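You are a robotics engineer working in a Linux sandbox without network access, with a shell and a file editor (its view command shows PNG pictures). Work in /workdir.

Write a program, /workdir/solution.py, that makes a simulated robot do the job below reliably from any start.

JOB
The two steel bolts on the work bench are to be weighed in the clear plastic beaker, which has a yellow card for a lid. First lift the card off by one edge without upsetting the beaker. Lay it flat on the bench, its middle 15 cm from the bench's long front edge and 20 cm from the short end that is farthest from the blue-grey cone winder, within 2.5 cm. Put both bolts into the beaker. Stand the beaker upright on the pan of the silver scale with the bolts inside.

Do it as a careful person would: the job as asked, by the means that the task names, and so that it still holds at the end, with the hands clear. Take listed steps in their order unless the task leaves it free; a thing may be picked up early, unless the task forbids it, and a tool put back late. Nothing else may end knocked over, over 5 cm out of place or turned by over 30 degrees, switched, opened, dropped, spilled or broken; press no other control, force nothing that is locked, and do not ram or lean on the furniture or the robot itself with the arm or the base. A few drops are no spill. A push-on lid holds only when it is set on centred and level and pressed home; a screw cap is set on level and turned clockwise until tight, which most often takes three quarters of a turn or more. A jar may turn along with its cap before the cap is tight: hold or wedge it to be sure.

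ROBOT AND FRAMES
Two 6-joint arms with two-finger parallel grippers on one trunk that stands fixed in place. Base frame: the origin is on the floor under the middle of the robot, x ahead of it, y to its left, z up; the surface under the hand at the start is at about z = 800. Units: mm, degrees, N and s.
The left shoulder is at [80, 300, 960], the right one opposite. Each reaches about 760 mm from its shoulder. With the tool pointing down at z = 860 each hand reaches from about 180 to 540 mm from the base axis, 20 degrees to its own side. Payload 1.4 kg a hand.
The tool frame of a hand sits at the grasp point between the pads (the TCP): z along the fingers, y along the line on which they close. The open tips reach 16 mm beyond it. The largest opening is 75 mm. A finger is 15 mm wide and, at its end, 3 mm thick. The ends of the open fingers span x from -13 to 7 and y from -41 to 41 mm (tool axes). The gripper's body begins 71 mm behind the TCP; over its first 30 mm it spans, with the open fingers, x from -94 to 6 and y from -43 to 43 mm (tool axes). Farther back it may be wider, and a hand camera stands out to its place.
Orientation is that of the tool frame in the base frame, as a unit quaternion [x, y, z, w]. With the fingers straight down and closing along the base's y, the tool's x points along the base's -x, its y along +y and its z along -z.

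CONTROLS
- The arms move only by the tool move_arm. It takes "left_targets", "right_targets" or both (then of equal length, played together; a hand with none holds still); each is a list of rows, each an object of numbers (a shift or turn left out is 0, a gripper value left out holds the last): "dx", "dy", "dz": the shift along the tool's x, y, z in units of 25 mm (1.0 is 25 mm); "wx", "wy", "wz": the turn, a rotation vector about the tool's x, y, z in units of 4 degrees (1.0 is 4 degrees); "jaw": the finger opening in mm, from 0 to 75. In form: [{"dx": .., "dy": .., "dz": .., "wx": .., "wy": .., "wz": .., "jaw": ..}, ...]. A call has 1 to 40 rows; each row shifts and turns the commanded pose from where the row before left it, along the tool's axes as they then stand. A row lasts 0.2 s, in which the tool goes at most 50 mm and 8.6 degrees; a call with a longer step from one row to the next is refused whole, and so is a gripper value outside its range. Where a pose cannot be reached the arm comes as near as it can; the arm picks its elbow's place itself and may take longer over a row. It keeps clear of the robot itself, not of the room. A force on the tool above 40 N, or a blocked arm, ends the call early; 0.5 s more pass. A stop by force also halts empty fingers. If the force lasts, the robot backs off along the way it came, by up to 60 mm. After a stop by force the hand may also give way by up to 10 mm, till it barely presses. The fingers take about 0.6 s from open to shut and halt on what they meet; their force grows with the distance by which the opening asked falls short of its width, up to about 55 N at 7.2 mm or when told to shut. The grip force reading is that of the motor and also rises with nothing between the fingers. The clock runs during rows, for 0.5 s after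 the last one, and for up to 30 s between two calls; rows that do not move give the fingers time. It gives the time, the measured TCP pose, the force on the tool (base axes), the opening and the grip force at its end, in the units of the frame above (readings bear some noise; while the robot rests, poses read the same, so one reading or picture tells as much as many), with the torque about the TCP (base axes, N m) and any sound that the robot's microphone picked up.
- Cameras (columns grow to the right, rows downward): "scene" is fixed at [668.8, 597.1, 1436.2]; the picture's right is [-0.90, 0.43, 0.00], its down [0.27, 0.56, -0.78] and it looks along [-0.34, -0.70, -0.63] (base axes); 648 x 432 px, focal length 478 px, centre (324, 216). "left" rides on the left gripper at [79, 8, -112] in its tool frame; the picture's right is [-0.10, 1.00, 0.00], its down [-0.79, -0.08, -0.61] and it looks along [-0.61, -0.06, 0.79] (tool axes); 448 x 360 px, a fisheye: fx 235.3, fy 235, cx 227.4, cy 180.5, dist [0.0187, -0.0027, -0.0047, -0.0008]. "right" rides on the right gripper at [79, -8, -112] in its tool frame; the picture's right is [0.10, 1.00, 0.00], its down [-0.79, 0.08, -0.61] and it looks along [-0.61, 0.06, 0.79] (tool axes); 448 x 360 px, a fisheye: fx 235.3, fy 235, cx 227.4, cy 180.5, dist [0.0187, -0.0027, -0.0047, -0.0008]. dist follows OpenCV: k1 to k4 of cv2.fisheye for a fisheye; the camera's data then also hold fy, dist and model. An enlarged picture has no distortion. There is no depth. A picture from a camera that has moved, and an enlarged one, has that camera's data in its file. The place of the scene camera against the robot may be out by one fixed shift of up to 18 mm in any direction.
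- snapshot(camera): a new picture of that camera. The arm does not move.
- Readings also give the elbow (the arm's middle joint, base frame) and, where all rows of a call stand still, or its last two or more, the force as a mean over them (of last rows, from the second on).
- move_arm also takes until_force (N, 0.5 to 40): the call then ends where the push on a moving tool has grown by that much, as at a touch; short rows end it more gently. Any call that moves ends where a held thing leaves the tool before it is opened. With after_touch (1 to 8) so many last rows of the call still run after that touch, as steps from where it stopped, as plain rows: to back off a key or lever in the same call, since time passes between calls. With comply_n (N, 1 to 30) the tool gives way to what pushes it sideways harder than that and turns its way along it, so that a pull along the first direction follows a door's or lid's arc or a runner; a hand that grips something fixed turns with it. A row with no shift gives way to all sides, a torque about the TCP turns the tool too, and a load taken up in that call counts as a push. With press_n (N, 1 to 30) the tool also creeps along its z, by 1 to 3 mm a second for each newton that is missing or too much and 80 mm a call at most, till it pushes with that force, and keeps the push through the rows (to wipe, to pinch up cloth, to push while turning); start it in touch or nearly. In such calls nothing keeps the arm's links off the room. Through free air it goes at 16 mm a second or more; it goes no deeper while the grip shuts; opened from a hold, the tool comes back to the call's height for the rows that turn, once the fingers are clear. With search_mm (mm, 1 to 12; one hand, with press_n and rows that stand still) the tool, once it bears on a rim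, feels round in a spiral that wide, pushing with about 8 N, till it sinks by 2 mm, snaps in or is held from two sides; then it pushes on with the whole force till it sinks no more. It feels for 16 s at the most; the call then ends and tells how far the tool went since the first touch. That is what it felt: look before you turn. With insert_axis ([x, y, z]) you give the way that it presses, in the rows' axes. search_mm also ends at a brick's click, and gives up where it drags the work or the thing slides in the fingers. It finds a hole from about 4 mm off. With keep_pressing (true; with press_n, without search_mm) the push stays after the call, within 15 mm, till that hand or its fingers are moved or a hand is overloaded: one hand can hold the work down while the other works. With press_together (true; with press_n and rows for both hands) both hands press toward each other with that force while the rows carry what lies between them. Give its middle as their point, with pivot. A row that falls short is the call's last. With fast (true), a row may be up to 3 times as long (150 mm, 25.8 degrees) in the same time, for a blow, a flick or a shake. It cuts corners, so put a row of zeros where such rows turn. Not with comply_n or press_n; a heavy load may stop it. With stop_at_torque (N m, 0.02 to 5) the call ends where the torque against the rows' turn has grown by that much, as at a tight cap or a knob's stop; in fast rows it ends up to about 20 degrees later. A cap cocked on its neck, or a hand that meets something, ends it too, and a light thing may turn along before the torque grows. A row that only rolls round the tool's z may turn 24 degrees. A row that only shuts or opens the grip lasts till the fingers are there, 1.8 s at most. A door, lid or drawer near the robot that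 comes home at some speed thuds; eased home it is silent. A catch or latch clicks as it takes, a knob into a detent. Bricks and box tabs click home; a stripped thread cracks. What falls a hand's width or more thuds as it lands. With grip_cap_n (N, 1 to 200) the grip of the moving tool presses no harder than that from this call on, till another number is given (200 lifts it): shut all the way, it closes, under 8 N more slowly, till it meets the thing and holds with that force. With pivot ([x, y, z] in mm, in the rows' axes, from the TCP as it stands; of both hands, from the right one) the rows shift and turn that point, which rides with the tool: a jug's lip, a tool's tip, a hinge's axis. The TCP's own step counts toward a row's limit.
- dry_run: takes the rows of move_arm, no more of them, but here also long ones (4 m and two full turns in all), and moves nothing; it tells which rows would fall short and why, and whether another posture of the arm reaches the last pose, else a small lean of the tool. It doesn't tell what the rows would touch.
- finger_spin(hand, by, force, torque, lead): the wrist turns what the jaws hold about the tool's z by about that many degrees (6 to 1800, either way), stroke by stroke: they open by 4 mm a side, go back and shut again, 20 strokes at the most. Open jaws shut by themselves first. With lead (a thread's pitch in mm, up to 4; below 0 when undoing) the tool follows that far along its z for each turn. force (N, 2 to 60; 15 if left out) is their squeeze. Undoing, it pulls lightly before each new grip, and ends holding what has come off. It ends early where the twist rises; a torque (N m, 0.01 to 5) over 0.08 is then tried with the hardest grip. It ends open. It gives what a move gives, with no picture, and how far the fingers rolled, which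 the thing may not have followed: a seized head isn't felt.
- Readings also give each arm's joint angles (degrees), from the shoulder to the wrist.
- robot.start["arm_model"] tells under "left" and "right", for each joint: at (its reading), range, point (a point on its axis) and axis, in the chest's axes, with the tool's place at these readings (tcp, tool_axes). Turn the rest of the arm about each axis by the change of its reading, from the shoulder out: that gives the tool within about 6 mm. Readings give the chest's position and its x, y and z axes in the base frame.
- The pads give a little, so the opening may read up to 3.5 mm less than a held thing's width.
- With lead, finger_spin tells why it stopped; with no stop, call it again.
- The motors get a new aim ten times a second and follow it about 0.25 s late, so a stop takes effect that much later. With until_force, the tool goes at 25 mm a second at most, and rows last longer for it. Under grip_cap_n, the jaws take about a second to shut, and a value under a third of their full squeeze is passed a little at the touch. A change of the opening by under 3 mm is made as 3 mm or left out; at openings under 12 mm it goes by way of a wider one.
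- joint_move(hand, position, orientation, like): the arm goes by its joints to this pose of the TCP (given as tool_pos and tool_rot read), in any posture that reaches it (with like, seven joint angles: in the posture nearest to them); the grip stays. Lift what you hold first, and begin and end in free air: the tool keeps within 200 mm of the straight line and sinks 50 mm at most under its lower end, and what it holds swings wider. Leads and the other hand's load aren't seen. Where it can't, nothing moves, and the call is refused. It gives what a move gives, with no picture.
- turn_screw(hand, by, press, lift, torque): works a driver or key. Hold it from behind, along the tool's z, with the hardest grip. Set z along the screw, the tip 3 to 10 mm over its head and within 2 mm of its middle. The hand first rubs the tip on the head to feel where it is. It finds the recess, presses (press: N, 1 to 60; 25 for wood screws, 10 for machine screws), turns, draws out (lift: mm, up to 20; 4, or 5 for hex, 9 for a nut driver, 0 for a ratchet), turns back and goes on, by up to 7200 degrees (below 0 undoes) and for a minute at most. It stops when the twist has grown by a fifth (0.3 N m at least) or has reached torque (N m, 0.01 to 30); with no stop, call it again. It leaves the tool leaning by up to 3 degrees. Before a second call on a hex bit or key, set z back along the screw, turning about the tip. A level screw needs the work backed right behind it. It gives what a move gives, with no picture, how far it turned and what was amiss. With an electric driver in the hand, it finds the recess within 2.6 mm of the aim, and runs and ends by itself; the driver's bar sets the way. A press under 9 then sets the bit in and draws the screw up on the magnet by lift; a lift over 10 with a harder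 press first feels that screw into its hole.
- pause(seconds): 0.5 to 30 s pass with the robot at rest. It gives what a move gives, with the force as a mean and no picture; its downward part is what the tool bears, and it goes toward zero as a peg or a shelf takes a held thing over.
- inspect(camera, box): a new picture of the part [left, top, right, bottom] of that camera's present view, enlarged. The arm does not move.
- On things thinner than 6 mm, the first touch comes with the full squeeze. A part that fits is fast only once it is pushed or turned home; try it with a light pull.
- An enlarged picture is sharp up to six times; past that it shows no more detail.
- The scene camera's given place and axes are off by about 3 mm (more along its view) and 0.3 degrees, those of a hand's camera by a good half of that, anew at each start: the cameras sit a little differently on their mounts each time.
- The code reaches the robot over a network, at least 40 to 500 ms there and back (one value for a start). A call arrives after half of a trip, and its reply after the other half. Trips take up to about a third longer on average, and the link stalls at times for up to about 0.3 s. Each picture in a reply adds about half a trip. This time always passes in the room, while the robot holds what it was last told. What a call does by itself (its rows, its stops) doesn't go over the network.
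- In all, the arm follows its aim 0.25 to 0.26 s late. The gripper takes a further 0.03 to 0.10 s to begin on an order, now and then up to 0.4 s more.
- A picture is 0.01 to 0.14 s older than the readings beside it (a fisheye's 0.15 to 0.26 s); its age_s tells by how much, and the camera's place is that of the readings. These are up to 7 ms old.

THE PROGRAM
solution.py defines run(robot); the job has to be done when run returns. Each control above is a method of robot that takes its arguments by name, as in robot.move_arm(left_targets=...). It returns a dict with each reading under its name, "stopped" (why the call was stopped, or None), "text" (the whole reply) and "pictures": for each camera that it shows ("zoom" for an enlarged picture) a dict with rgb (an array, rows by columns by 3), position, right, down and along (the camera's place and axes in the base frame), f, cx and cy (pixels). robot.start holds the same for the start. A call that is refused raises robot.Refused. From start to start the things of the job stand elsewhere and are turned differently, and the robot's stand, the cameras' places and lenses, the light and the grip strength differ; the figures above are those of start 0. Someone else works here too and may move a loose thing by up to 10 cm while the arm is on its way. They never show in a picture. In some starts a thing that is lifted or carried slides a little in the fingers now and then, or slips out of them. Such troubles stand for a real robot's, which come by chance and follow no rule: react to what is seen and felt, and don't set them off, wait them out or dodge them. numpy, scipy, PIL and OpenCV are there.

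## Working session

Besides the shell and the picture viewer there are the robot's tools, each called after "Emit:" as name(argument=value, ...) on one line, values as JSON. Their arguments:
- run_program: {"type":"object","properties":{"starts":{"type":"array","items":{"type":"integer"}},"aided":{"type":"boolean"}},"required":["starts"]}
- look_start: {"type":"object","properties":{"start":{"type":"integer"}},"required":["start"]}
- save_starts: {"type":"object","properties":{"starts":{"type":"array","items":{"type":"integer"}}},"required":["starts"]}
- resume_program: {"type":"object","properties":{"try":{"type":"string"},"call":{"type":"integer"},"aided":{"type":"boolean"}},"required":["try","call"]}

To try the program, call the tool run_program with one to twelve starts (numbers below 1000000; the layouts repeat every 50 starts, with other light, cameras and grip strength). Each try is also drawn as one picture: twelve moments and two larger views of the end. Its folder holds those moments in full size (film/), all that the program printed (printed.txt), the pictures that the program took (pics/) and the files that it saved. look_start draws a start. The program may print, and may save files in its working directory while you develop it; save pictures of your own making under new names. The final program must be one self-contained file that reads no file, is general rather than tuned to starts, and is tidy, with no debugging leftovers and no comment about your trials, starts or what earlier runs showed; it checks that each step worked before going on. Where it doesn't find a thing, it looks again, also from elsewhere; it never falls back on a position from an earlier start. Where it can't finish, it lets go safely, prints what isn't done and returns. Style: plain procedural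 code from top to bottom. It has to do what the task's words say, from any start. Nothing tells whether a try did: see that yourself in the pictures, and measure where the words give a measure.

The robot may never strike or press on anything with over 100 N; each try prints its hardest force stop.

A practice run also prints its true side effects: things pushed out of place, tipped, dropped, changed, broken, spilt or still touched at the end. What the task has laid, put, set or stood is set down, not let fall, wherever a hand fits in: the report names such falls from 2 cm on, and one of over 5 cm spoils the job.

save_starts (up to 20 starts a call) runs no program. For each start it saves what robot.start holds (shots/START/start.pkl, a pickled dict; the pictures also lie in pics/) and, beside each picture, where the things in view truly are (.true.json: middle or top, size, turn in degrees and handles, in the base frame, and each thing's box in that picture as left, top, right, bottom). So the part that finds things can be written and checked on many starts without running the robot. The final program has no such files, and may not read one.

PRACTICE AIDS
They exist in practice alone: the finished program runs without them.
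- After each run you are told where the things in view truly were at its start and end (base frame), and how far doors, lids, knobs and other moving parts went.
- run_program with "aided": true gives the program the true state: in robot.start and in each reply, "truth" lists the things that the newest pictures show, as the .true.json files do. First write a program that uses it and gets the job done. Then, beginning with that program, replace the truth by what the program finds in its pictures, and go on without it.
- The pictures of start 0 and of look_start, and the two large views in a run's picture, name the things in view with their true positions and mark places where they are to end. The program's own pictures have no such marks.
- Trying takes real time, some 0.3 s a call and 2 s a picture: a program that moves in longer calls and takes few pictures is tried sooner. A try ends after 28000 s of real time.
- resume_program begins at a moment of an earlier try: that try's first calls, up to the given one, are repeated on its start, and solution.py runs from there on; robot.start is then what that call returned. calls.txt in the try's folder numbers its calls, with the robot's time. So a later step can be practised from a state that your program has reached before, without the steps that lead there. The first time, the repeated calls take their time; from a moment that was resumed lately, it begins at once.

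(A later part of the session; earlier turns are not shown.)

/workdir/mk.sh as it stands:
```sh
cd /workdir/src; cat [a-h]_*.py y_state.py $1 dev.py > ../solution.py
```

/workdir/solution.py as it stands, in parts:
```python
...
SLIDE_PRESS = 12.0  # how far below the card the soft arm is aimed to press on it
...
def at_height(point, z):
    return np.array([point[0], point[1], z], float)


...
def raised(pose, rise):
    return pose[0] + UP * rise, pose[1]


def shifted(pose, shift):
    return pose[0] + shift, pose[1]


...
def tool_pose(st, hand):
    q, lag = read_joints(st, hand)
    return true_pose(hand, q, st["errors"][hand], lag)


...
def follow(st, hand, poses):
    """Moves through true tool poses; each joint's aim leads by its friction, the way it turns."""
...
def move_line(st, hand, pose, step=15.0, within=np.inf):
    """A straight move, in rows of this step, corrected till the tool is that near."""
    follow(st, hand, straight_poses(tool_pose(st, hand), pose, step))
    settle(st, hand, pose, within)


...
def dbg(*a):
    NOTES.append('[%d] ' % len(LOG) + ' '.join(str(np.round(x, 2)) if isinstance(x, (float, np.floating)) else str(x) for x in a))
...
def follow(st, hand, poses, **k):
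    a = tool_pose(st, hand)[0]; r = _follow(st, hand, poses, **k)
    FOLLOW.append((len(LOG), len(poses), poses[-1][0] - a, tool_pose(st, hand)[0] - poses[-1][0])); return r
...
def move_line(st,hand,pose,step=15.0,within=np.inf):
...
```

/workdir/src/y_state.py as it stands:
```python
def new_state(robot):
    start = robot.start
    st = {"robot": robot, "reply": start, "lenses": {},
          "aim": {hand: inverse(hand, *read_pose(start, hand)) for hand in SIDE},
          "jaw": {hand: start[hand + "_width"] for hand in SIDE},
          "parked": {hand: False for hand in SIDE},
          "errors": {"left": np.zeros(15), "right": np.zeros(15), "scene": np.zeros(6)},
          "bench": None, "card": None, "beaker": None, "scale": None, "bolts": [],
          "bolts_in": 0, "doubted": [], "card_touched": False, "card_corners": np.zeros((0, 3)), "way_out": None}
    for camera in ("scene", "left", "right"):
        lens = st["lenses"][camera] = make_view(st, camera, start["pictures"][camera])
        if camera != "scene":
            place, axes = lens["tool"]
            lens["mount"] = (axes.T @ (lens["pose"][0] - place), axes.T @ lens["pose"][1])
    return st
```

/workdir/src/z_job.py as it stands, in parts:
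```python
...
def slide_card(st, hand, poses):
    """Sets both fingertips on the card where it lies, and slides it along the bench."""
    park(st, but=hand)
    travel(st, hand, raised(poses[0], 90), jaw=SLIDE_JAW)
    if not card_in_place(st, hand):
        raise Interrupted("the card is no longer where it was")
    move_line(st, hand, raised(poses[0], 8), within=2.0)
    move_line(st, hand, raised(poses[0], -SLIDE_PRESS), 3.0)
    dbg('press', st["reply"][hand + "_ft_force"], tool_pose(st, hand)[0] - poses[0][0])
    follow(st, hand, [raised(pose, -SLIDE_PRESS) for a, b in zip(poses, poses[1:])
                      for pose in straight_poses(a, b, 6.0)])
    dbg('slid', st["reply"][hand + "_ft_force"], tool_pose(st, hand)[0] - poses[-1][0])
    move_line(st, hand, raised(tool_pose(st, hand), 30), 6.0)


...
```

```bash
cd /workdir && cat src/c_cam.py src/d_card.py src/e_shapes.py
```

```text
# ---------------------------------------------------------------- cameras

def camera_pose(st, view, errors=None):
    """The camera's true place and axes (columns: right, down, along) for a picture."""
    errors = st["errors"][view["camera"]] if errors is None else errors
    place = np.asarray(view["position"], float)
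    axes = np.array([view["right"], view["down"], view["along"]], float).T
    if view["camera"] == "scene":
        return place + errors[:3], rot_vector(errors[3:]) @ axes
    read_place, read_axes, _ = forward(view["camera"], view["joints"])
    tool_place, tool = true_pose(view["camera"], view["joints"], errors, view["lag"])
    return (tool_place + tool @ (read_axes.T @ (place - read_place) + errors[9:12]),
            tool @ rot_vector(errors[12:15]) @ read_axes.T @ axes)


def make_view(st, camera, picture):
    view = dict(picture, camera=camera, zoomed=picture["f"] > 1.3 * st["lenses"].get(camera, picture)["f"])
    if camera != "scene":
        view["joints"], view["lag"] = read_joints(st, camera)
        view["jaw"], view["tool"] = st["reply"][camera + "_width"], tool_pose(st, camera)
    view["grey"] = view["rgb"].astype(np.float32).mean(-1)
    view["pose"] = camera_pose(st, view)
    return view


def look(st, camera):
    """A whole picture, taken once the arms are at rest."""
    st["reply"] = st["robot"].pause(seconds=0.5)
    return make_view(st, camera, st["robot"].snapshot(camera=camera)["pictures"][camera])


def look_closely(st, camera, point, radius):
    """An enlarged picture of the ball round a point, or None if that is out of view."""
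    st["reply"] = st["robot"].pause(seconds=0.5)
    lens = st["lenses"][camera]
    if camera == "scene":
        pose = camera_pose(st, lens)
    else:
        tool_place, tool = tool_pose(st, camera)
        pose = (tool_place + tool @ lens["mount"][0], tool @ lens["mount"][1])
    middle = project(lens, point, pose)
    if not in_picture(lens, middle, 4):
        return None
    size = np.array(lens["rgb"].shape[1::-1], float)
    half = lens["f"] * radius / np.linalg.norm(point - pose[0]) * np.ones(2)
    half = np.minimum(half * (size / size[1] if camera == "scene" else 1), size / 2 - 1)
    middle = np.clip(middle, half, size - half - 1)
    box = [int(round(v)) for v in np.r_[middle - half, middle + half]]
    return make_view(st, camera, st["robot"].inspect(camera=camera, box=box)["pictures"]["zoom"])


def lens_stretch(view, angle):
    return 1 + sum(k * angle ** (2 * n + 2) for n, k in enumerate(view["dist"]))


def project(view, points, pose=None):
    """The pixels at which points show."""
    place, axes = pose or view["pose"]
    local = (np.asarray(points, float) - place) @ axes
    if view.get("model") == "fisheye":
        off_axis = np.hypot(local[..., 0], local[..., 1]) + 1e-9
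        angle = np.minimum(np.arctan2(off_axis, local[..., 2]), 1.5)
        scale = angle * lens_stretch(view, angle) / off_axis
    else:
        scale = 1 / np.maximum(local[..., 2], 1e-3)
    focal = [view["f"], view.get("fy", view["f"])]
    return local[..., :2] * scale[..., None] * focal + [view["cx"] - 0.5, view["cy"] - 0.5]


def pixel_rays(view, pixels):
    """Unit rays through pixels, in the camera's axes."""
    focal = [view["f"], view.get("fy", view["f"])]
    flat = (np.asarray(pixels, float) - [view["cx"] - 0.5, view["cy"] - 0.5]) / focal
    radius = np.linalg.norm(flat, axis=-1, keepdims=True) + 1e-9
    angle = np.arctan(radius)
    if view.get("model") == "fisheye":
        for _ in range(6):
            angle = radius / lens_stretch(view, angle)
    return np.concatenate([flat / radius * np.sin(angle), np.cos(angle)], -1)


def on_plane(pose, rays, z):
    """Where a camera's rays meet the level plane at height z."""
    rays = rays @ pose[1].T
    return pose[0] + rays * ((z - pose[0][2]) / np.minimum(rays[..., 2:], -1e-3))


def in_picture(view, pixels, border):
    height, width = view["rgb"].shape[:2]
    inside = ((pixels >= border) & (pixels <= [width - 1 - border, height - 1 - border])).all(-1)
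    if view.get("model") == "fisheye":
        inside &= flat_distance(pixels, (view["cx"], view["cy"])) < view["f"]
    return inside


def sample(image, pixels):
    return ndimage.map_coordinates(image, [pixels[..., 1], pixels[..., 0]], order=1, mode="nearest")


def own_hand_mask(view, margin=4):
    """The pixels of a hand's picture that its own gripper covers."""
    mask = np.zeros(view["grey"].shape, np.uint8)
    if view["camera"] != "scene":
        place, axes = view["tool"]
        for side in (-1, 1):
            for pair in zip(FINGER, FINGER[1:]):
                corners = [[x, side * (view["jaw"] / 2 + y), z] for z, edge, thick in pair
                           for x in (edge, FINGER_STRAIGHT_X) for y in (0, thick)]
                pixels = np.clip(project(view, place + np.array(corners) @ axes.T), -5000, 5000)
                cv2.fillConvexPoly(mask, cv2.convexHull(pixels.round().astype(np.int32)), 1)
        body = np.array(list(itertools.product((-94, 7), (-47, 0, 47), (-62, -112))), float)
        pixels = np.clip(project(view, place + body @ axes.T), -5000, 5000)
        cv2.fillConvexPoly(mask, cv2.convexHull(pixels.round().astype(np.int32)), 1)
    return cv2.dilate(mask, np.ones((2 * margin + 1,) * 2, np.uint8)) > 0


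def viewing_pose(st, hand, target, radius, roll, floor=RIM_Z + 35, distance=190.0):
    """A tool pose from which the hand's camera looks down on a place, clear of its fingers."""
    mount_place, mount = st["lenses"][hand]["mount"]
    best = (np.inf, None)
    for tilt, swing, away, aside in itertools.product(
            (10, 25, 40, 55), (-25, 0, 25), distance * np.array([1, 1.2, 1.45, 1.8]), (-0.4, 0, 0.4)):
        axes = tool_axes(heading_to(hand, target) + swing, tilt, roll)
        sight = axes @ mount @ [aside, -0.12 - radius / away, 1.0]
        sight /= np.linalg.norm(sight)
        place = target - sight * away - axes @ mount_place
        cost = away / -min(sight[2], -0.01) + 40 * abs(aside) + abs(swing)
        if (cost < best[0] and hand_cloud(place, axes, 75)[:, 2].min() > floor
                and reach_room(st, hand, [(place, axes)]) > 6):
            best = (cost, (place, axes))
    return best[1]


def vantage_points(st, last_seen=None):
    """Yields the scene camera, then the hands' cameras, each once it has gone to look somewhere.

    The hands look at where the thing was last seen, then along the bench before the robot.
    """
    park(st)
    yield "scene"
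    looks = [] if last_seen is None else [(last_seen[:3], hand) for hand in nearest_hands(last_seen)]
    for y, x in itertools.product((-70, -230, 70, 230), (360, 520)):
        looks.append((np.array([x, y, BENCH_Z]), nearest_hands((x, y))[0]))
    for target, hand in looks:
        pose = viewing_pose(st, hand, target, 70.0, 0, distance=210.0)
        if pose is not None:
            park(st, but=hand)
            travel(st, hand, pose, RIM_Z + 35, step=45.0)
            yield hand


def in_work_area(places):
    return (places[..., 0] > 180) & (np.minimum(*(flat_distance(places, shoulder(hand)) for hand in SIDE)) < 760)


# ---------------------------------------------------------------- seeing the card and the bench

def yellowness(view):
    red, green, blue = np.moveaxis(view["rgb"].astype(np.float32), -1, 0)
    return np.minimum(red, green) - blue


def yellow_patches(view):
    """The yellow patches of a picture, largest first."""
    red, green, _ = np.moveaxis(view["rgb"].astype(np.float32), -1, 0)
    mask = (yellowness(view) > np.maximum(55, 0.4 * green)) & (green > 0.76 * red)
    mask = cv2.morphologyEx(mask.astype(np.uint8), cv2.MORPH_CLOSE, np.ones((3, 3), np.uint8))
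    count, labels, stats, _ = cv2.connectedComponentsWithStats(mask)
    order = sorted(range(1, count), key=lambda k: -stats[k, cv2.CC_STAT_AREA])
    return [labels == k for k in order[:4] if stats[k, cv2.CC_STAT_AREA] > 150]


def search_card(view, middles, reach):
    """(score, card) for the level card (x, y, z of its foot, yaw) near one of these middles."""
    yellow = dict(view, grey=230 - np.clip(yellowness(view), 0, 200), edges=None)
    score, place, yaw = max((fit_outline([yellow], card_outline, grid_round(middle, reach, 4.0), 4.0,
                                         np.arange(0.0, 180.0, 6.0)) for middle in middles),
                            key=lambda fit: fit[0])
    return score, np.r_[place, yaw]


def find_card(st):
    """Notes where the card lies, on the beaker, the bench or the scale; returns a close picture."""
    for camera in vantage_points(st, st["card"]):
        whole = look(st, camera)
        for patch in yellow_patches(whole):
            ray = pixel_rays(whole, np.argwhere(patch).mean(0)[::-1])
            middles = [on_plane(whole["pose"], ray, z) for z in (RIM_Z, BENCH_Z, SCALE_Z)]
            middles = middles[:1] if st["bench"] is None else middles[:2 + over_scale(st, middles[2])]
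            view = look_closely(st, camera, middles[0], 100.0) if in_work_area(middles[0]) else None
            score, card = search_card(view, middles, 45.0) if view else (0.0, None)
            dbg('find card', camera, score, card)
            if score > 0.55:
                st["card"] = card
                return view
    raise Interrupted("the card was not found")


def card_edge_pixels(view, card):
    """Pixels on the card's own edges: not where the picture ends or the robot hides it."""
    patches = [patch for patch in yellow_patches(view) if flat_distance(card, on_plane(
        view["pose"], pixel_rays(view, np.argwhere(patch)[::7, ::-1]), card[2])).min() < 110]
    if not patches:
        return np.zeros((0, 2))
    patch, yellow = ndimage.binary_fill_holes(patches[0]), yellowness(view)
    ring = ndimage.binary_dilation(patch, iterations=6) & ~ndimage.binary_dilation(patch, iterations=4)
    full, empty = np.median(yellow[patch]), np.median(yellow[ring])
    image = np.where(ndimage.binary_erosion(patch, iterations=2), full, yellow)
    image = (image * ndimage.binary_dilation(patch, iterations=3)).astype(np.float32)
    fine = cv2.resize(image, None, fx=4, fy=4, interpolation=cv2.INTER_LINEAR) > (full + empty) / 2
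    contour = max(cv2.findContours(fine.astype(np.uint8), cv2.RETR_EXTERNAL,
                                   cv2.CHAIN_APPROX_NONE)[0], key=len)[:, 0]
    pixels = (contour[::len(contour) // 160 + 1] + 0.5) / 4 - 0.5
    darkest = cv2.erode(view["rgb"].max(-1), np.ones((9, 9), np.uint8))
    return pixels[in_picture(view, pixels, 4) & (sample(darkest, pixels) > 75)]


def card_misfit(pose, rays, card):
    """How far, in mm, rays pass outside the outline of the card."""
    return np.minimum(*(outside_rectangle(on_plane(pose, rays, card[2] + rise), card, card[3], CARD_HALF)
                        for rise in (0.0, CARD_THICK)))


def bench_edge_line(bench, edge, along, inward=0.0):
    """Points along the front edge (0) or the right end (1); bench is its corner's x, y and yaw."""
    along, inward = np.broadcast_arrays(along, inward)
    local = np.stack([inward, along] if edge == 0 else [along, inward], -1)
    flat = bench[:2] + local @ rot_z(bench[2])[:2, :2].T
    return np.concatenate([flat, np.full(flat.shape[:-1] + (1,), BENCH_Z)], -1)


def guess_bench(views):
    """The bench's near right corner, from where bright top meets dark floor along a long line."""
    def best_line(bench, edge, along, offsets):
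        scores = np.zeros(len(offsets))
        for view in views:
            inner, outer = (project(view, bench_edge_line(bench, edge, along, offsets[:, None] + d))
                            for d in (6, -6))
            seen = in_picture(view, inner, 2) & in_picture(view, outer, 2)
            step = sample(view["grey"], inner) - sample(view["grey"], outer)
            scores += (np.clip(step, -60, 60) * seen).sum(1)
        scores = ndimage.uniform_filter1d(scores, 5)
        return scores.max(), offsets[scores.argmax()]

    _, front, yaw = max(best_line(np.array([0, 0, yaw]), 0, np.arange(-300, 300, 10.0),
                                  np.arange(150, 500, 2.0)) + (yaw,) for yaw in range(-10, 11, 2))
    bench = np.r_[rot_z(yaw)[:2, 0] * front, yaw]
    _, end = best_line(bench, 1, np.arange(10, 400, 10.0), np.arange(-650, -220, 2.0))
    return np.r_[bench_edge_line(bench, 0, end)[:2], yaw]


def bench_edge_pixels(view, bench, edge, reach):
    """Pixels on one edge of the bench, sought this many pixels to each side of where it should be."""
    along = np.arange(15.0, 900.0 if edge == 0 else 450.0, 12.0)
    middle, ahead, inner = (project(view, bench_edge_line(bench, edge, along + a, b))
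                            for a, b in ((0, 0), (1, 0), (0, 2)))
    normal = (ahead - middle)[:, ::-1] * [-1, 1]
    normal *= np.sign(((inner - middle) * normal).sum(1, keepdims=True))
    normal /= np.linalg.norm(normal, axis=1, keepdims=True) + 1e-9
    steps = np.arange(-reach - 4, reach + 4.1, 0.5)
    pixels = middle[:, None] + steps[:, None] * normal[:, None]
    profiles = sample(cv2.GaussianBlur(view["grey"], (0, 0), 0.6), pixels)
    top = np.percentile(view["grey"], 85)
    found = []
    for k in np.flatnonzero(in_picture(view, pixels, 2).all(1)):
        slope = np.gradient(profiles[k]).clip(0)
        j = 8 + slope[8:-8].argmax()
        dark, bright = profiles[k, j - 7], profiles[k, j + 7]
        if bright > 0.72 * top and 0.24 * top < dark < bright - 0.2 * top:
            window = slice(j - 5, j + 6)
            found.append(middle[k] + normal[k] * np.average(steps[window], weights=slope[window]))
    return np.array(found).reshape(-1, 2)


def fingertip_pixels(view):
    """(side, pixel) for each open fingertip that stands out against something bright."""
    place, axes = view["tool"]
    found = []
    for side in (-1, 1):
        tip = (FINGERTIP + [0, view["jaw"] / 2, 0]) * [1, side, 1]
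        left, top = project(view, place + axes @ tip).astype(int) - [12, 12]
        window = cv2.resize(view["grey"][top:top + 32, left:left + 24], None, fx=6, fy=6,
                            interpolation=cv2.INTER_CUBIC)
        finger, behind = np.percentile(window, 3), np.median(window[:30])
        labels, _ = ndimage.label(window < (finger + behind) / 2)
        if behind - finger > 90 and labels[-1].any():
            rows, columns = np.nonzero(labels == np.bincount(labels[-1][labels[-1] > 0]).argmax())
            end = columns[rows < rows.min() + 12]
            if 12 < rows.min() < 140 and np.ptp(end) < 48:
                found.append((side, np.array([end.mean() + 0.5, rows.min()]) / 6 - 0.5 + [left, top]))
    return found


# ---------------------------------------------------------------- calibration

def adjust(st, views, card, bench):
    """Fits the arms' and cameras' errors, the card and the bench to the marks seen in the views."""
    arm_spread = np.r_[[0.25] * 3, [3.0] * 3, [1.0] * 3, [2.5] * 3, [0.2] * 3]
    spread = np.r_[arm_spread, arm_spread, [12.0] * 3, [0.3] * 3, 50, 50, 0.5, 20, 50, 50, 5]
    usual = np.r_[np.zeros(36), card[:2], RIM_Z, card[3], bench]
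    parts = {"left": slice(0, 15), "right": slice(15, 30), "scene": slice(30, 36)}

    def misfit(values):
        card, bench = values[36:40], values[40:]
        out = [(values - usual) / spread]
        for view in views:
            errors = values[parts[view["camera"]]]
            pose = camera_pose(st, view, errors)
            sharpness = min(view["f"], 900.0) / np.linalg.norm(card[:3] - pose[0])
            out.append(0.4 * sharpness * card_misfit(pose, view["card_rays"], card))
            for edge, rays in enumerate(view["edge_rays"]):
                normal = np.cross(*(bench_edge_line(bench, edge, np.array([0.0, 500.0])) - pose[0]))
                out.append(0.6 * view["f"] * rays @ pose[1].T @ normal / np.linalg.norm(normal))
            for side, pixel in view["tips"]:
                place, axes = true_pose(view["camera"], view["joints"], errors, view["lag"])
                tip = (FINGERTIP + [0, view["jaw"] / 2, 0]) * [1, side, 1]
                out.append(project(view, place + axes @ tip, pose) - pixel)
        return np.concatenate(out)

    start = np.r_[st["errors"]["left"], st["errors"]["right"], st["errors"]["scene"], usual[36:]]
    fit = least_squares(misfit, start, x_scale=spread, loss="soft_l1", max_nfev=25)
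    st["errors"] = {camera: fit.x[part] for camera, part in parts.items()}
    for view in views:
        view["pose"] = camera_pose(st, view)
    return fit.x[36:40], fit.x[40:], float(np.median(np.abs(fit.fun[len(start):])))


def calibrate(st):
    """Both hands look at the card and the bench's edges, to learn where they truly are."""
    views, card = [find_card(st)], st["card"]
    park(st)
    views.append(look(st, "scene"))
    for hand, roll in itertools.product(SIDE, (-65, 0, 65)):
        pose = viewing_pose(st, hand, card[:3], 55.0, roll)
        if pose is not None:
            park(st, but=hand)
            travel(st, hand, pose, RIM_Z + 35, jaw=75, step=45.0)
            views.append(look(st, hand))
    find_card(st)
    if flat_distance(st["card"], card) > 3.0:
        raise Interrupted("the card was moved")
    for view in views:
        view["card_rays"], view["edge_rays"] = pixel_rays(view, card_edge_pixels(view, card)), []
        view["tips"] = fingertip_pixels(view) if view.get("model") == "fisheye" else []
    card, _, _ = adjust(st, views, card, np.zeros(3))
    bench = guess_bench(views[1:])
    for reach in (8, 3):
        for view in views[1:]:
            view["edge_rays"] = [pixel_rays(view, bench_edge_pixels(view, bench, edge, reach))
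                                 for edge in (0, 1)]
        card, bench, misfit = adjust(st, views, card, bench)
    seen = [sum(len(view["edge_rays"][edge]) for view in views[1:]) for edge in (0, 1)]
    dbg('calib', misfit, seen, card, bench, *st["errors"].values())
    if misfit > 0.5 or min(seen) < 8:
        raise Interrupted("the pictures of the card and the bench's edges do not agree")
    st["card"], st["bench"], st["beaker"] = card, bench, at_height(card, BENCH_Z)
# ---------------------------------------------------------------- matching outlines to pictures

def edge_field(view, spread):
    """The edges' directions as doubled angles, spread over some pixels; faint edges count less."""
    if view.get("edges") is None:
        shade = cv2.GaussianBlur(np.log(view["grey"] + 30), (0, 0), 1.1 if view["zoomed"] else 0.6)
        dx, dy = cv2.Sobel(shade, -1, 1, 0), cv2.Sobel(shade, -1, 0, 1)
        power = dx * dx + dy * dy
        power += 5 * np.median(power[view["grey"] >= np.median(view["grey"])]) + 1e-4
        view["edges"] = np.dstack([dy * dy - dx * dx, -2 * dx * dy]) / power[..., None]
        view["edges"][own_hand_mask(view)] = 0
    return cv2.GaussianBlur(view["edges"], (0, 0), max(spread, 0.3))


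def match(view, field, strokes, places):
    """How well (0 to 1) an outline, given as short strokes, lies on edges at each of the places."""
    scores = []
    for part in np.array_split(places, len(places) // 2000 + 1):
        ends = project(view, part[:, None, None] + strokes).astype(np.float32)
        dx, dy = np.moveaxis(ends[:, :, 1] - ends[:, :, 0], -1, 0)
        length = np.hypot(dx, dy) + 1e-6
        found = cv2.remap(field, ends.mean(2), None, cv2.INTER_LINEAR)
        along = (found[..., 0] * (dx * dx - dy * dy) + found[..., 1] * 2 * dx * dy) / length
        scores.append(along.sum(1) / length.sum(1))
    return np.concatenate(scores)


def grid_round(middle, reach, step, rise=0.0):
    line = np.arange(-np.ceil(reach / step), np.ceil(reach / step) + 1) * step
    shifts = np.stack(np.meshgrid(line, line, line[np.abs(line) <= rise]), -1).reshape(-1, 3)
    return middle + shifts[np.linalg.norm(shifts, axis=1) < reach + step]


def fit_outline(views, outline, places, step, turns=(0.0,)):
    """(score, place, turn) at which outline(eye, turn) fits the views best, coarse to fine.

    It starts from a grid of places with this step; the height is free if theirs differ.
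    """
    place, turn_step, rise = places.mean(0), np.ptp(turns[:2]), np.ptp(places[:, 2])
    while True:
        scores = np.zeros((len(turns), len(places)))
        for view in views:
            eye = view["pose"][0] - place
            field = edge_field(view, 0.5 * step * view["f"] / np.linalg.norm(eye))
            scores += [match(view, field, outline(eye, turn), places) for turn in turns]
        row, column = np.unravel_index(scores.argmax(), scores.shape)
        place, turn = places[column], turns[row]
        if step < 0.3:
            return scores.max() / len(views), place, turn
        places, step, turn_step = grid_round(place, 2 * step, step / 2, rise), step / 2, turn_step / 2
        turns = turn + turn_step * np.array([-1, 0, 1] if turn_step else [0])


def chain(corners, length):
    """Strokes of about this length from corner to corner."""
    strokes = []
    for a, b in zip(corners, corners[1:]):
        points = np.linspace(a, b, int(np.linalg.norm(b - a) / length) + 2)
        strokes += zip(points, points[1:])
    return np.array(strokes)


def ring_corners(radius, z, sides):
    angles = np.linspace(0, 2 * np.pi, sides + 1)
    return np.stack([radius * np.cos(angles), radius * np.sin(angles), np.full(sides + 1, z)], -1)


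def flank_strokes(eye, low, high, length):
    """The two flanks of a round body between two rings (radius, z), as seen from the eye."""
    radius = low[0] + (high[0] - low[0]) * (eye[2] - low[1]) / (high[1] - low[1])
    if np.hypot(*eye[:2]) <= radius:
        return np.zeros((0, 2, 3))
    toward, half = np.arctan2(eye[1], eye[0]), np.arccos(radius / np.hypot(*eye[:2]))
    return np.vstack([chain(np.array([[r * np.cos(a), r * np.sin(a), z] for r, z in (low, high)]), length)
                      for a in (toward - half, toward + half)])


def bolt_strokes(eye):
    """The edges of a bolt that stands on its head which can be seen from the eye."""
    under, over = (ring_corners(HEAD_CORNER, z, 6) for z in (0.0, HEAD_HEIGHT))
    strokes = np.vstack([chain(under, 3), chain(over, 3), chain(ring_corners(4.6, BOLT_LENGTH, 12), 3),
                         flank_strokes(eye, (SHANK_RADIUS, HEAD_HEIGHT), (SHANK_RADIUS, BOLT_LENGTH), 2)]
                        + [chain(np.array(pair), 4) for pair in zip(under[1:], over[1:])])
    sight = strokes.mean(1)[:, None] + np.arange(1, 30)[:, None] * eye / np.linalg.norm(eye)
    radius, z = np.hypot(sight[..., 0], sight[..., 1]), sight[..., 2]
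    solid = np.where(z < HEAD_HEIGHT - 0.1, 8.3, SHANK_RADIUS - 0.5)
    return strokes[~((radius < solid) & (z > 0.1) & (z < BOLT_LENGTH - 0.1)).any(1)]


def standing_bolt(eye, turn):
    return bolt_strokes(eye @ rot_z(turn)) @ rot_z(turn).T


def lying_bolt(roll, eye, turn):
    """A bolt on its side, its shank toward the turn; its place is on the bench under its middle."""
    axes = rot_z(turn) @ rot_y(102) @ rot_z(roll)
    head = np.array([0, 0, 7.0]) - axes[:, 2] * BOLT_LENGTH / 2
    return head + bolt_strokes((eye - head) @ axes) @ axes.T


def card_outline(_, turn):
    corners = np.array([[1, 1], [-1, 1], [-1, -1], [1, -1], [1, 1]]) * CARD_HALF
    return chain(np.c_[corners, np.full(5, CARD_THICK / 2)], 6) @ rot_z(turn).T


def beaker_outline(eye, _):
    rim, floor = ring_corners(RIM_RADIUS, BEAKER_HEIGHT, 60), ring_corners(FOOT_RADIUS, 2.0, 30)
    return np.vstack([chain(rim, 9), chain(floor, 9),
                      flank_strokes(eye, (FOOT_RADIUS + 0.7, 4.0), (RIM_RADIUS + 0.3, BEAKER_HEIGHT), 4)])


def scale_outline(_, turn):
    """The scale's top with its display and its button; the pan lies toward the turn."""
    corner = ring_corners(20.0, 0.0, 12)[:4] + np.r_[SCALE_HALF - 20, 0]
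    half = np.vstack([corner, corner[::-1] * [-1, 1, 1]])
    edge = np.vstack([half, half * [-1, -1, 1], half[:1]])
    display = np.array([[-99, -30, 0], [-75, -30, 0], [-75, 30, 0], [-99, 30, 0], [-99, -30, 0]], float)
    button = chain(ring_corners(9.5, 1.5, 8) + [-86, -55, 0], 20)
    return np.vstack([chain(edge, 20), chain(display, 20), button, button]) @ rot_z(turn).T
```

```bash
cd /workdir && cat src/f_afind.py src/f_cardwork.py src/g_plan.py src/dev.py src/inj.py
```

```text
# ---------------------------------------------------------------- finding the things

def bench_places(st, step, z=BENCH_Z):
    """A grid over the part of the bench that the hands can reach."""
    along, inward = np.meshgrid(np.arange(0.0, 1200.0, step), np.arange(0.0, 450.0, step))
    places = bench_edge_line(st["bench"], 0, along, inward).reshape(-1, 3) + UP * (z - BENCH_Z)
    return places[np.minimum(*(flat_distance(places, shoulder(hand)) for hand in SIDE)) < 680]


def over_scale(st, place):
    return st["scale"] is not None and outside_rectangle(place, st["scale"], st["scale"][2], SCALE_HALF) < 0


def behind_things(st, view, places):
    """Which of these places show on or just beside the card, the beaker or the scale."""
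    def at_level(z):
        return places + (view["pose"][0] - places) * (z - places[:, 2:]) / (view["pose"][0][2] - places[:, 2:])

    card, beaker, scale = st["card"], st["beaker"], st["scale"]
    behind = outside_rectangle(at_level(card[2]), card, card[3], CARD_HALF) < 12
    behind |= outside_rectangle(at_level(SCALE_Z), scale, scale[2], SCALE_HALF, 20.0) < 14
    for rise in np.linspace(0, BEAKER_HEIGHT, 5):
        behind |= flat_distance(at_level(beaker[2] + rise), beaker) < RIM_RADIUS + 8
    return behind


def bolt_candidates(st, view, count):
    """The places on the bench that look most like a small thing with edges all round."""
    places = bench_places(st, 3.0, BENCH_Z + 10)
    if view["camera"] != "scene":
        places = places[np.linalg.norm(places - view["pose"][0], axis=1) < 380]
    pixels = project(view, places)
    shade = cv2.GaussianBlur(np.log(view["grey"] + 60), (0, 0), 0.6)
    dx, dy = cv2.Sobel(shade, -1, 1, 0), cv2.Sobel(shade, -1, 0, 1)
    power = dx * dx + dy * dy + 0.06
    spread = 2.5 if view["camera"] == "scene" else 5.0
    xx, xy, yy = (sample(cv2.GaussianBlur(product / power, (0, 0), spread), pixels)
                  for product in (dx * dx, dx * dy, dy * dy))
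    scores = xx + yy - np.hypot(xx - yy, 2 * xy)
    bright = sample(cv2.blur(view["grey"], (15, 15)), pixels) / np.percentile(view["grey"], 90)
    scores *= np.where(behind_things(st, view, places) | (bright < 0.55), 0.2, 1.0)
    scores *= in_picture(view, pixels, 8) & (sample(own_hand_mask(view, 14).astype(np.uint8), pixels) == 0)
    found = []
    while len(found) < count and scores.any():
        found.append(at_height(places[scores.argmax()], BENCH_Z))
        scores[flat_distance(places, found[-1]) < 24] = 0
    return found


def find_scale(st):
    """Notes the scale's middle and yaw."""
    for camera in vantage_points(st):
        view = look(st, camera)
        places = bench_places(st, 9.0, SCALE_Z)
        searches = [(places, np.arange(0.0, 360.0, 10.0))]
        if st["scale"] is not None:
            searches.insert(0, (places[flat_distance(places, st["scale"]) < 130],
                                st["scale"][2] + np.arange(-30.0, 31.0, 10.0)))
        for places, turns in searches:
            score, place, yaw = fit_outline([view], scale_outline, places, 9.0, turns)
            dbg('find scale', camera, score, place, yaw)
            if score > 0.45:
                st["scale"] = np.r_[place[:2], yaw]
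                return
    raise Interrupted("the scale was not found")


def search_beaker(st, view, middle, reach):
    """(score, place) of the beaker upright near the middle, on the bench or on the scale."""
    fits = [(0.0, None)]
    for z in (BENCH_Z, SCALE_Z):
        places = grid_round(at_height(middle, z), reach, 3.0)
        beside_scale = outside_rectangle(places, st["scale"], st["scale"][2], SCALE_HALF)
        places = places[beside_scale > 15 if z == BENCH_Z else beside_scale < 0]
        if len(places):
            fits.append(fit_outline([view], beaker_outline, places, 3.0)[:2])
    return max(fits, key=lambda fit: fit[0])


def find_beaker(st):
    """Notes where the beaker stands, upright."""
    for camera in vantage_points(st, st["beaker"] + UP * 40):
        view = look_closely(st, camera, st["beaker"] + UP * 40, 80.0)
        score, place = search_beaker(st, view, st["beaker"], 20.0) if view else (0.0, None)
        if score < 0.45:
            _, place = search_beaker(st, look(st, camera), st["beaker"], 330.0 if camera == "scene" else 150.0)
            view = look_closely(st, camera, place + UP * 40, 80.0)
            score, place = search_beaker(st, view, place, 20.0) if view else (0.0, None)
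        dbg('find beaker', camera, score, place)
        if score > 0.45:
            st["beaker"] = place
            return
    raise Interrupted("the beaker was not found upright")


def identify_bolt(st, camera, place):
    """What looks most like a loose bolt in a close picture of the place, or None.

    A bolt has a place, an axis if it lies, the fit of its outline, and a score, which is that
    fit less the unevenness of the ground round it.
    """
    view = look_closely(st, camera, at_height(place, BENCH_Z + 12), 36.0)
    if view is None:
        return None
    fits = [fit_outline([view], standing_bolt, grid_round(place, 18.0, 1.5), 1.5, np.arange(0.0, 60.0, 15.0))]
    for roll in range(0, 60, 10) if fits[0][0] < 0.6 else []:
        fits.append(fit_outline([view], functools.partial(lying_bolt, roll), grid_round(place, 22.0, 2.0), 2.0,
                                np.arange(0.0, 360.0, 15.0)))
    fit, place, turn = best = max(fits, key=lambda result: result[0])
    ground = sample(view["grey"], project(view, place + np.vstack([ring_corners(r, 0.0, 24) for r in (22, 28)])))
    unevenness = np.median(np.abs(ground / np.median(ground) - 1))
    dbg('identify', camera, place, fits[0][0], fit, unevenness)
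    if fit < 0.42 or flat_distance(place, st["beaker"]) < FOOT_RADIUS + 4:
        return None
    return {"place": place, "axis": None if best is fits[0] else turn, "score": fit - unevenness, "view": view}


def doubted(st, bolt):
    """Whether a hand has gone for a bolt at this place before and seen none."""
    return any(flat_distance(place, bolt["place"]) < 5 for place in st["doubted"])


def find_bolts(st):
    """Notes the bolts that are still on the bench."""
    wanted, known, found = BOLT_COUNT - st["bolts_in"], [bolt["place"] for bolt in st["bolts"]], []
    for camera in vantage_points(st, st["beaker"]) if wanted else []:
        for place in known + bolt_candidates(st, look(st, camera), 6 if camera == "scene" else 3):
            if sum(bolt["score"] > SURE_BOLT for bolt in found) == wanted:
                break
            if all(flat_distance(place, other["place"]) > 14 for other in found):
                bolt = identify_bolt(st, camera, place)
                if (bolt and bolt["score"] > (SURE_BOLT if doubted(st, bolt) else 0.43)
                        and all(flat_distance(bolt["place"], other["place"]) > 10 for other in found)):
                    found.append(bolt)
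        if len(found) >= wanted:
            break
    st["bolts"] = sorted(found, key=lambda bolt: -bolt["score"])[:wanted]


def across_sight(view, seen, expected):
    """The level shift that brings an expected point toward the line of sight to the point as seen.

    A hand's camera tells the direction to a thing much better than its distance.
    """
    sight = (seen - view["pose"][0]) / np.linalg.norm(seen - view["pose"][0])
    return at_height((seen - expected) - sight * ((seen - expected) @ sight), 0.0)


def sight_bolt(st, hand, bolt):
    """By how much the hand's camera sees a bolt off its noted place; None if it is not there."""
    seen = identify_bolt(st, hand, bolt["place"])
    if seen and flat_distance(seen["place"], bolt["place"]) < 10:
        dbg('bolt shift', seen["place"] - bolt["place"], seen["axis"])
        return across_sight(seen["view"], seen["place"] + UP * 10, bolt["place"] + UP * 10)
    if doubted(st, bolt):
        return np.zeros(3)
    st["doubted"].append(bolt["place"])
    return None


def sight_beaker(st, hand):
    """By how much the hand's camera sees the beaker's top off its noted place, or None."""
    top = UP * (BEAKER_HEIGHT - 10)
    view = look_closely(st, hand, st["beaker"] + UP * 50, 68.0)
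    if view is None:
        return None
    score, place, _ = fit_outline([view], beaker_outline, grid_round(st["beaker"], 15.0, 1.5, 15.0), 1.5)
    dbg('sight beaker', score, place - st["beaker"], across_sight(view, place + top, st["beaker"] + top))
    return across_sight(view, place + top, st["beaker"] + top) if score > 0.36 else None


def beaker_slide(st, hand, expected):
    """How far the hand's camera sees the held beaker hang below its expected place."""
    view = look_closely(st, hand, expected + UP * 35, 62.0)
    eye, slides = view["pose"][0] - expected, np.arange(-6.0, 32.0)
    field = edge_field(view, 1.2 * view["f"] / np.linalg.norm(eye))
    scores = match(view, field, beaker_outline(eye, 0.0), expected - UP * slides[:, None])
    dbg('beaker slide', slides[scores.argmax()], scores.max(), scores[slides > 10].max())
    return max(0.0, slides[scores.argmax()])


def card_in_place(st, hand):
    """Whether the scene camera, or else the hand's, sees the card at its noted place."""
    for camera, tolerance in (("scene", 4.0), (hand, 9.0)):
        view = look_closely(st, camera, st["card"][:3], 85.0)
        score, card = search_card(view, [st["card"][:3]], 16.0) if view else (0.0, None)
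        dbg('card in place', camera, score, card - st["card"] if view else None)
        if score > 0.6:
            return flat_distance(card, st["card"]) < tolerance and abs((card[3] - st["card"][3] + 90) % 180 - 90) < 6
    return False
# ---------------------------------------------------------------- the card

def standing_things(st, beaker=True, but=None):
    """The beaker and the loose bolts as upright cylinders (x, y, radius, top)."""
    things = [(*bolt["place"][:2], 11.0 if bolt["axis"] is None else 17.0, BENCH_Z + BOLT_LENGTH)
              for bolt in st["bolts"] if bolt is not but]
    if beaker:
        things.append((*st["beaker"][:2], RIM_RADIUS + 1.5, st["beaker"][2] + BEAKER_HEIGHT))
    return things


def card_goal(st):
    return bench_edge_line(st["bench"], 0, CARD_GOAL[1], CARD_GOAL[0])


def card_grips():
    """Ways to pinch one edge of the card by its faces, best first.

    Each is given in a frame at the card's middle whose x runs from the pinched edge to the
    opposite one: (cost, that frame's turn on the card, half sizes, TCP place, tool axes).
    """
    grips = []
    for turn, skew, flip in itertools.product((0, 90, 180, 270), (0, 15, -15, 30, -30), (1, -1)):
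        half = CARD_HALF if turn % 180 == 0 else CARD_HALF[::-1]
        axes = tool_axes(skew, 90, 90 * flip)
        for aside in ((0, 16, -16) if turn % 180 == 0 else (48, -48)):
            tip = np.array([20 - half[0], aside, CARD_THICK / 2])
            cost = abs(skew) / 3 + abs(aside) / 3
            grips.append((cost, turn, half, tip - axes @ [2, 0, 16], axes))
    return sorted(grips, key=lambda grip: grip[0])


def card_pick_poses(card, grip, pitch):
    """Tool poses before the edge, on it, and lifted, and the opening to come with.

    With a pitch, the shutting fingers raise the near edge while the card rests on the far rim.
    """
    _, turn, half, place, axes = grip
    frame, far_rim = rot_z(card[3] + turn), np.array([RIM_RADIUS, 0, 0])
    ahead = frame @ axes[:, 2]
    place = card[:3] + frame @ (far_rim + rot_y(pitch) @ (place - far_rim))
    axes = frame @ rot_y(pitch) @ axes
    jaw = max(35.0, 2 * (half[0] + RIM_RADIUS) * np.sin(np.radians(pitch)) + 20)
    return [(place - ahead * 42, axes), (place, axes), (place + UP * 22, axes)], jaw


def card_lay_poses(goal, grip, heading):
    """(pose, opening) for each stage of laying the card down with its far edge toward the heading.

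    The far edge is set down first; the fingers open, the lower one lets the near edge down
    and draws out from under it.
    """
    _, _, half, place, axes = grip
    goal = goal - CARD_CREEP * rot_z(heading)[:, 0]
    frame, slope = rot_z(heading), rot_y(np.degrees(np.arcsin(39 / (2 * half[0] - 4))))
    slope = slope if half[0] > half[1] else rot_y(24)
    far_edge = np.array([half[0], 0, 0])
    touch = (goal + frame @ (far_edge + slope @ (place - far_edge)) + UP * 2, frame @ slope @ axes)
    stages = [((touch[0] + UP * 25, touch[1]), 0), (touch, 0)]
    tip = goal + frame @ (place + axes @ [2, 0, 16])
    ahead = frame @ axes[:, 2]
    lower = -np.sign(axes[2, 1])
    for pitch, jaw, rise, back in ((30, 12, 20, 0), (42, 28, 9, 3), (42, 28, 5, 5), (42, 28, 5, 38)):
        steep = rot_vector(np.cross(UP, ahead) * pitch) @ frame @ axes
        lower_tip = at_height(tip - ahead * back, BENCH_Z + rise)
        stages.append(((lower_tip - steep @ [2, lower * jaw / 2, 16], steep), jaw))
    return stages


def plan_card_lay(st, hand, grip):
    """(cost, stages) of the best way to lay the card down from this grip, or None."""
    goal, things = card_goal(st), standing_things(st)
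    options = []
    for swing in range(-90, 91, 15):
        heading = heading_to(hand, goal) + swing
        stages = card_lay_poses(goal, grip, heading)
        room = reach_room(st, hand, [pose for pose, _ in stages])
        if room < 4:
            continue
        gap = min(arm_gap(st, hand, pose, jaw, things) for pose, jaw in stages)
        spare = min(outside_rectangle(np.array(thing), goal, heading, grip[2]) - thing[2]
                    for thing in things)
        if gap > 6 and spare > 3:
            options.append((max(0, 15 - room) + max(0, 25 - gap) + max(0, 20 - spare)
                            + abs(swing) / 15, stages))
    return min(options, key=lambda option: option[0], default=None)


def plan_card(st):
    """(hand, picking poses, opening, laying stages) for the easiest way to take the card off."""
    best, lays = (np.inf, None), {}
    for pitch, (number, grip), hand in itertools.product((0, 8, 15), enumerate(card_grips()), SIDE):
        cost = grip[0] + 0.6 * pitch + (10 if hand == "left" else 0)
        cost += 20 if pitch and grip[1] % 180 else 0
        if cost >= best[0]:
            continue
        poses, jaw = card_pick_poses(st["card"], grip, pitch)
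        room = reach_room(st, hand, poses + [raised(poses[0], 70)])
        cost += 2 * max(0, 9 - room)
        if room < 3 or cost >= best[0]:
            continue
        if min(arm_gap(st, hand, pose, jaw, standing_things(st)) for pose in poses[:2]) < 5:
            continue
        if (number, hand) not in lays:
            lays[number, hand] = plan_card_lay(st, hand, grip)
        lay = lays[number, hand]
        if lay is not None and cost + lay[0] < best[0]:
            best = (cost + lay[0], (hand, poses, jaw, lay[1]))
    return best[1]




def plan_card_slide(st):
    """(hand, poses on the card) to slide it along the bench to its place, or None."""
    card, goal, things = st["card"], card_goal(st), standing_things(st)
    routes = []
    for via in grid_round(at_height((card[:3] + goal) / 2, BENCH_Z), 150.0, 30.0):
        route = np.vstack([np.linspace(card[:3], via, 7), np.linspace(via, goal, 7)[1:]])
        spare = min(outside_rectangle(route[1:], np.array(thing), card[3], CARD_HALF).min() - thing[2]
                    for thing in things)
        if (rot_z(-st["bench"][2])[:2, :2] @ (via[:2] - st["bench"][:2])).min() > 40:
            routes.append((flat_distance(card, via) + flat_distance(via, goal) + 12 * max(0, 10 - spare), route))
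    for _, route in sorted(routes, key=lambda option: option[0])[:6]:
        for hand, tilt, swing in itertools.product(nearest_hands(goal), (10, 25, 40, 52), (0, -35, 35, -70, 70)):
            heading = heading_to(hand, route[6]) + swing
            poses = [tip_pose(point + UP * CARD_THICK, heading, tilt) for point in route]
            if (reach_room(st, hand, poses[::3] + [raised(poses[0], 90)]) > 3
                    and min(arm_gap(st, hand, pose, SLIDE_JAW, things) for pose in poses) > 4):
                return hand, poses
    return None
# ---------------------------------------------------------------- planning for the bolts and the beaker

def tip_pose(point, heading, tilt):
    """The tool pose that puts the middle of the fingers' ends at a point."""
    axes = tool_axes(heading, tilt)
    return point - axes @ FINGER_END, axes


def plan_bolt_grasp(st, hand, bolt, best_tilt):
    """(cost, pose) of the best grasp on a bolt's shank, or None."""
    toward, things = heading_to(hand, bolt["place"]), standing_things(st, but=bolt)
    if bolt["axis"] is None:
        point = at_height(bolt["place"], BENCH_Z + BOLT_LENGTH - 10)
        swings = range(-105, 106, 15)
    else:
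        point = at_height(bolt["place"] + 3 * rot_z(bolt["axis"])[:, 0], BENCH_Z + 3.5)
        swings = [(bolt["axis"] + turn - toward + 180) % 360 - 180 for turn in (0, 180)]
    options = []
    for swing, tilt in itertools.product(swings, (0, 11, 22, 33, 44)):
        pose = tip_pose(point, toward + swing, tilt)
        room = reach_room(st, hand, [pose, raised(pose, RIM_Z + 40 - point[2])])
        gap = arm_gap(st, hand, pose, BOLT_JAW, things) if room > 3 else 0.0
        if gap > 4:
            options.append((max(0, 15 - room) + max(0, 22 - gap) + abs(swing) / 15 + abs(tilt - best_tilt) / 6, pose))
    return min(options, key=lambda option: option[0], default=None)


def plan_bolt_release(st, hand, beaker):
    """(tilt, pose) that has the fingers as deep in the beaker as they go freely, or None."""
    rim = beaker[2] + BEAKER_HEIGHT
    for tilt, depth, ahead in ((22, 45, 4), (28, 43, 9), (34, 38, 12)):
        heading = heading_to(hand, beaker)
        pose = tip_pose(at_height(beaker, rim - depth) + ahead * rot_z(heading)[:, 0], heading, tilt)
        room = reach_room(st, hand, [pose, raised(pose, depth + 35)])
        if room > 4:
            return tilt, pose
    return None


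def beaker_pose(beaker, heading, tilt):
    """The tool pose that has the fingers round the beaker's upper part."""
    point = beaker + UP * (BEAKER_HEIGHT - 24) + 9 * rot_z(heading)[:, 0]
    return tip_pose(point, heading, tilt)


def plan_beaker_carry(st, hand, origin, target):
    """(cost, pose at the origin, pose at the target) to carry the beaker upright, or None."""
    things = standing_things(st, beaker=False)
    options = []
    for tilt in (35, 42, 49, 56, 63):
        ends = []
        for beaker in (origin, target):
            poses = [beaker_pose(beaker, heading_to(hand, beaker) + swing, tilt) for swing in (0, 20, -20)]
            costs = [max(0, 15 - room) + k if room > 3 and arm_gap(st, hand, pose, 75, things) > 5 else np.inf
                     for k, pose in enumerate(poses)
                     for room in [reach_room(st, hand, [pose, raised(pose, 50)])]]
            ends.append((min(costs), poses[int(np.argmin(costs))]))
        options.append((ends[0][0] + ends[1][0] + abs(tilt - 42) / 4, ends[0][1], ends[1][1]))
    best = min(options, key=lambda option: option[0])
    return best if best[0] < np.inf else None


def pan_middle(st):
    return at_height(st["scale"][:2] + PAN_OFFSET * rot_z(st["scale"][2])[:2, 0], SCALE_Z)


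def plan_bolt(st, bolt):
    """(cost, hand, grasp) for the hand that best brings a bolt into the beaker, or None."""
    options = []
    for hand in SIDE:
        release = plan_bolt_release(st, hand, st["beaker"])
        grasp = release and plan_bolt_grasp(st, hand, bolt, release[0])
        if grasp:
            options.append((release[0] + grasp[0], hand, grasp[1]))
    return min(options, key=lambda option: option[0], default=None)


def free_spots(st):
    """Places on the bench, between the arms, where the beaker can stand clear of everything."""
    along, inward = np.meshgrid(np.arange(200.0, 700.0, 15.0), np.arange(55.0, 260.0, 15.0))
    spots = bench_edge_line(st["bench"], 0, along, inward).reshape(-1, 3)
    spare = np.minimum(outside_rectangle(spots, st["scale"], st["scale"][2], SCALE_HALF),
                       outside_rectangle(spots, st["card"], st["card"][3], CARD_HALF)) - 45
    for x, y, radius, _ in standing_things(st, beaker=False):
        spare = np.minimum(spare, flat_distance(spots, (x, y)) - radius - 55)
    return spots[spare > 0], spare[spare > 0]


def plan_staging(st):
    """(hand, spot) to move the beaker to, so that the bolts and the scale are in reach, or None."""
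    spots, spare = free_spots(st)
    far = np.maximum(*(flat_distance(spots, shoulder(hand)) for hand in SIDE))
    costs = np.maximum(far, 500) + 2 * np.maximum(0, 30 - spare) + 0.1 * flat_distance(spots, st["beaker"])
    for spot in spots[np.argsort(costs)[:60]]:
        staged = dict(st, beaker=spot)
        if all(plan_bolt(staged, bolt) for bolt in st["bolts"]):
            for hand in sorted(SIDE, key=lambda side: flat_distance(st["beaker"], shoulder(side))):
                if plan_beaker_carry(st, hand, st["beaker"], spot):
                    return hand, spot
    return None



# ---- development wrapper
import pickle, time, traceback
np.set_printoptions(precision=1, suppress=True, linewidth=200)
LOG = []; NOTES = []; TRUTH = {}; VIEWS = []
def dbg(*a):
    NOTES.append('[%d] ' % len(LOG) + ' '.join(str(np.round(x, 2)) if isinstance(x, (float, np.floating)) else str(x) for x in a))
class Proxy:
    def __init__(s, r): s.r = r; s.start = r.start; s.Refused = r.Refused; s.note(r.start)
    def note(s, rep):
        if rep.get('truth'):
            for nm in {t['name'] for t in rep['truth']}: TRUTH[nm] = [t for t in rep['truth'] if t['name'] == nm]
    def __getattr__(s, name):
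        def f(**k):
            rep = getattr(s.r, name)(**k); s.note(rep)
            LOG.append((name, k, {a: b for a, b in rep.items() if a not in ('pictures', 'truth')}))
            if rep.get('stopped'): dbg('STOP', rep['stopped'])
            for l in rep.get('text', '').split('\n'):
                if 'leant' in l or 'out of reach' in l or 'slip' in l or 'slid' in l: dbg(l[:150])
            if 'sound' in rep.get('text', ''): dbg([l for l in rep['text'].split('\n') if 'sound' in l])
            return rep
        return f
_make_view = make_view
def make_view(st, camera, picture):
    v = _make_view(st, camera, picture); v['truth'] = dict(TRUTH); v['call'] = len(LOG); VIEWS.append(v); STATE[0] = st
    import inspect; v['by'] = [f.function for f in inspect.stack(0)[1:5]]
    return v
STATE = [None]
_follow = follow; FOLLOW = []
def follow(st, hand, poses, **k):
    a = tool_pose(st, hand)[0]; r = _follow(st, hand, poses, **k)
    FOLLOW.append((len(LOG), len(poses), poses[-1][0] - a, tool_pose(st, hand)[0] - poses[-1][0])); return r
_print = print
def print(*a): _print(*a); dbg('PRINT', *a)
_run = run
def run(robot):
    t0 = time.process_time()
    try: _run(Proxy(robot))
    except Exception: print(traceback.format_exc()[-900:]); dbg(traceback.format_exc())
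    dbg('cpu', time.process_time() - t0)
    open('notes.txt', 'w').write('\n'.join(NOTES) + '\n')
    STATE[0]['follow'] = FOLLOW; st = {k: v for k, v in STATE[0].items() if k not in ('robot', 'reply', 'views', 'bolts')}
    pickle.dump((LOG, [{k: x for k, x in v.items() if k != 'grey'} for v in VIEWS], st), open('log.pkl', 'wb'))
# ---- injected faults (dev only)
DONE=set()
_travel=travel
def drop(st,hand):
    w=st['reply'][hand+'_width']; dbg('INJECT drop')
    set_jaw(st,hand,min(75,w+(45 if w<3 else 6))); st['robot'].pause(seconds=0.5); set_jaw(st,hand,0,20)
    raise Interrupted('injected')
def travel(st,hand,pose,*a,**k):
    import inspect; by=inspect.stack(0)[1].function
    rs=np.random.RandomState(int(abs(st['card'][0])*10) if st['card'] is not None else 0)
    if st['jaw'][hand]==0 and by in INJECT and by not in DONE:
        DONE.add(by); t=INJECT[by]; t=rs.uniform(*t); a0=tool_pose(st,hand)
        _travel(st,hand,(a0[0]+(pose[0]-a0[0])*t,a0[1]@rot_vector(turn_between(a0[1],pose[1])*t)),*a,**k); drop(st,hand)
    return _travel(st,hand,pose,*a,**k)

_move_line=move_line
def move_line(st,hand,pose,step=15.0,within=np.inf):
    if 'beaker' in INJECT and step==9.0 and pose[0][1]>100 and 'beaker' not in DONE:
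        DONE.add('beaker'); t=np.random.RandomState(int(abs(st['card'][0])*10)).uniform(*INJECT['beaker']); a0=tool_pose(st,hand)
        P=straight_poses(a0,pose,step); n=int(len(P)*t)+1; dbg('INJECT beaker',t)
        q,lag=read_joints(st,hand); import types
        rb=st['robot']
        class R:
            Refused=rb.Refused
            def move_arm(s,**k):
                rows=k[hand+'_targets']; rows[n]['jaw']=73.0; rows[n+2]['jaw']=0.0; r=rb.move_arm(**k); return r
        st['robot']=R()
        try: follow(st,hand,P[:n+4])
        finally: st['robot']=rb
        raise Interrupted('injected')
    return _move_line(st,hand,pose,step,within)
```

```bash
cd /workdir && python3 - <<'E'
p='src/z_job.py'; s=open(p).read()
old=s[s.index("    dbg('slid', st"):s.index("    move_line(st, hand, raised(tool_pose(st, hand), 30), 6.0)")]
new='''    aim = raised(poses[-1], -SLIDE_PRESS)
    for _ in range(6):
        short = at_height(poses[-1][0] - tool_pose(st, hand)[0], 0.0)
        dbg('slid', st["reply"][hand + "_ft_force"], short)
        if np.linalg.norm(short) < 5:
            break
        aim = shifted(aim, short * min(0.6, 8 / np.linalg.norm(short)))
        follow(st, hand, [aim])
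'''
s=s.replace(old,new); open(p,'w').write(s)
E
sh mk.sh z_job.py; tail -3 solution.py | cut -c1-100; ls; ls tries 2>/dev/null | tail -5
```

```text
    open('notes.txt', 'w').write('\n'.join(NOTES) + '\n')
    STATE[0]['follow'] = FOLLOW; st = {k: v for k, v in STATE[0].items() if k not in ('robot', 'repl
    pickle.dump((LOG, [{k: x for k, x in v.items() if k != 'grey'} for v in VIEWS], st), open('log.p
b1.py
b2.py
b3.py
c1.py
c2.py
cal.pkl
e1.py
e2.py
e3.py
e4.py
e5.py
e6.py
e7.py
f1.py
f2.py
geo.py
i1.py
i2.py
i3.py
i4.py
i5.py
i6.pkl
i6.py
kin.py
ld.py
mk.sh
mont.py
mot.py
nt.py
p1.py
p2.py
p3.py
p4.py
pics
plot.py
rp.py
runs
s1.py
s2.py
s3.py
shots
sol_v1.py
solution.py
src
src_bak1
start0
tab.py
v
x1.py
x2.py
```

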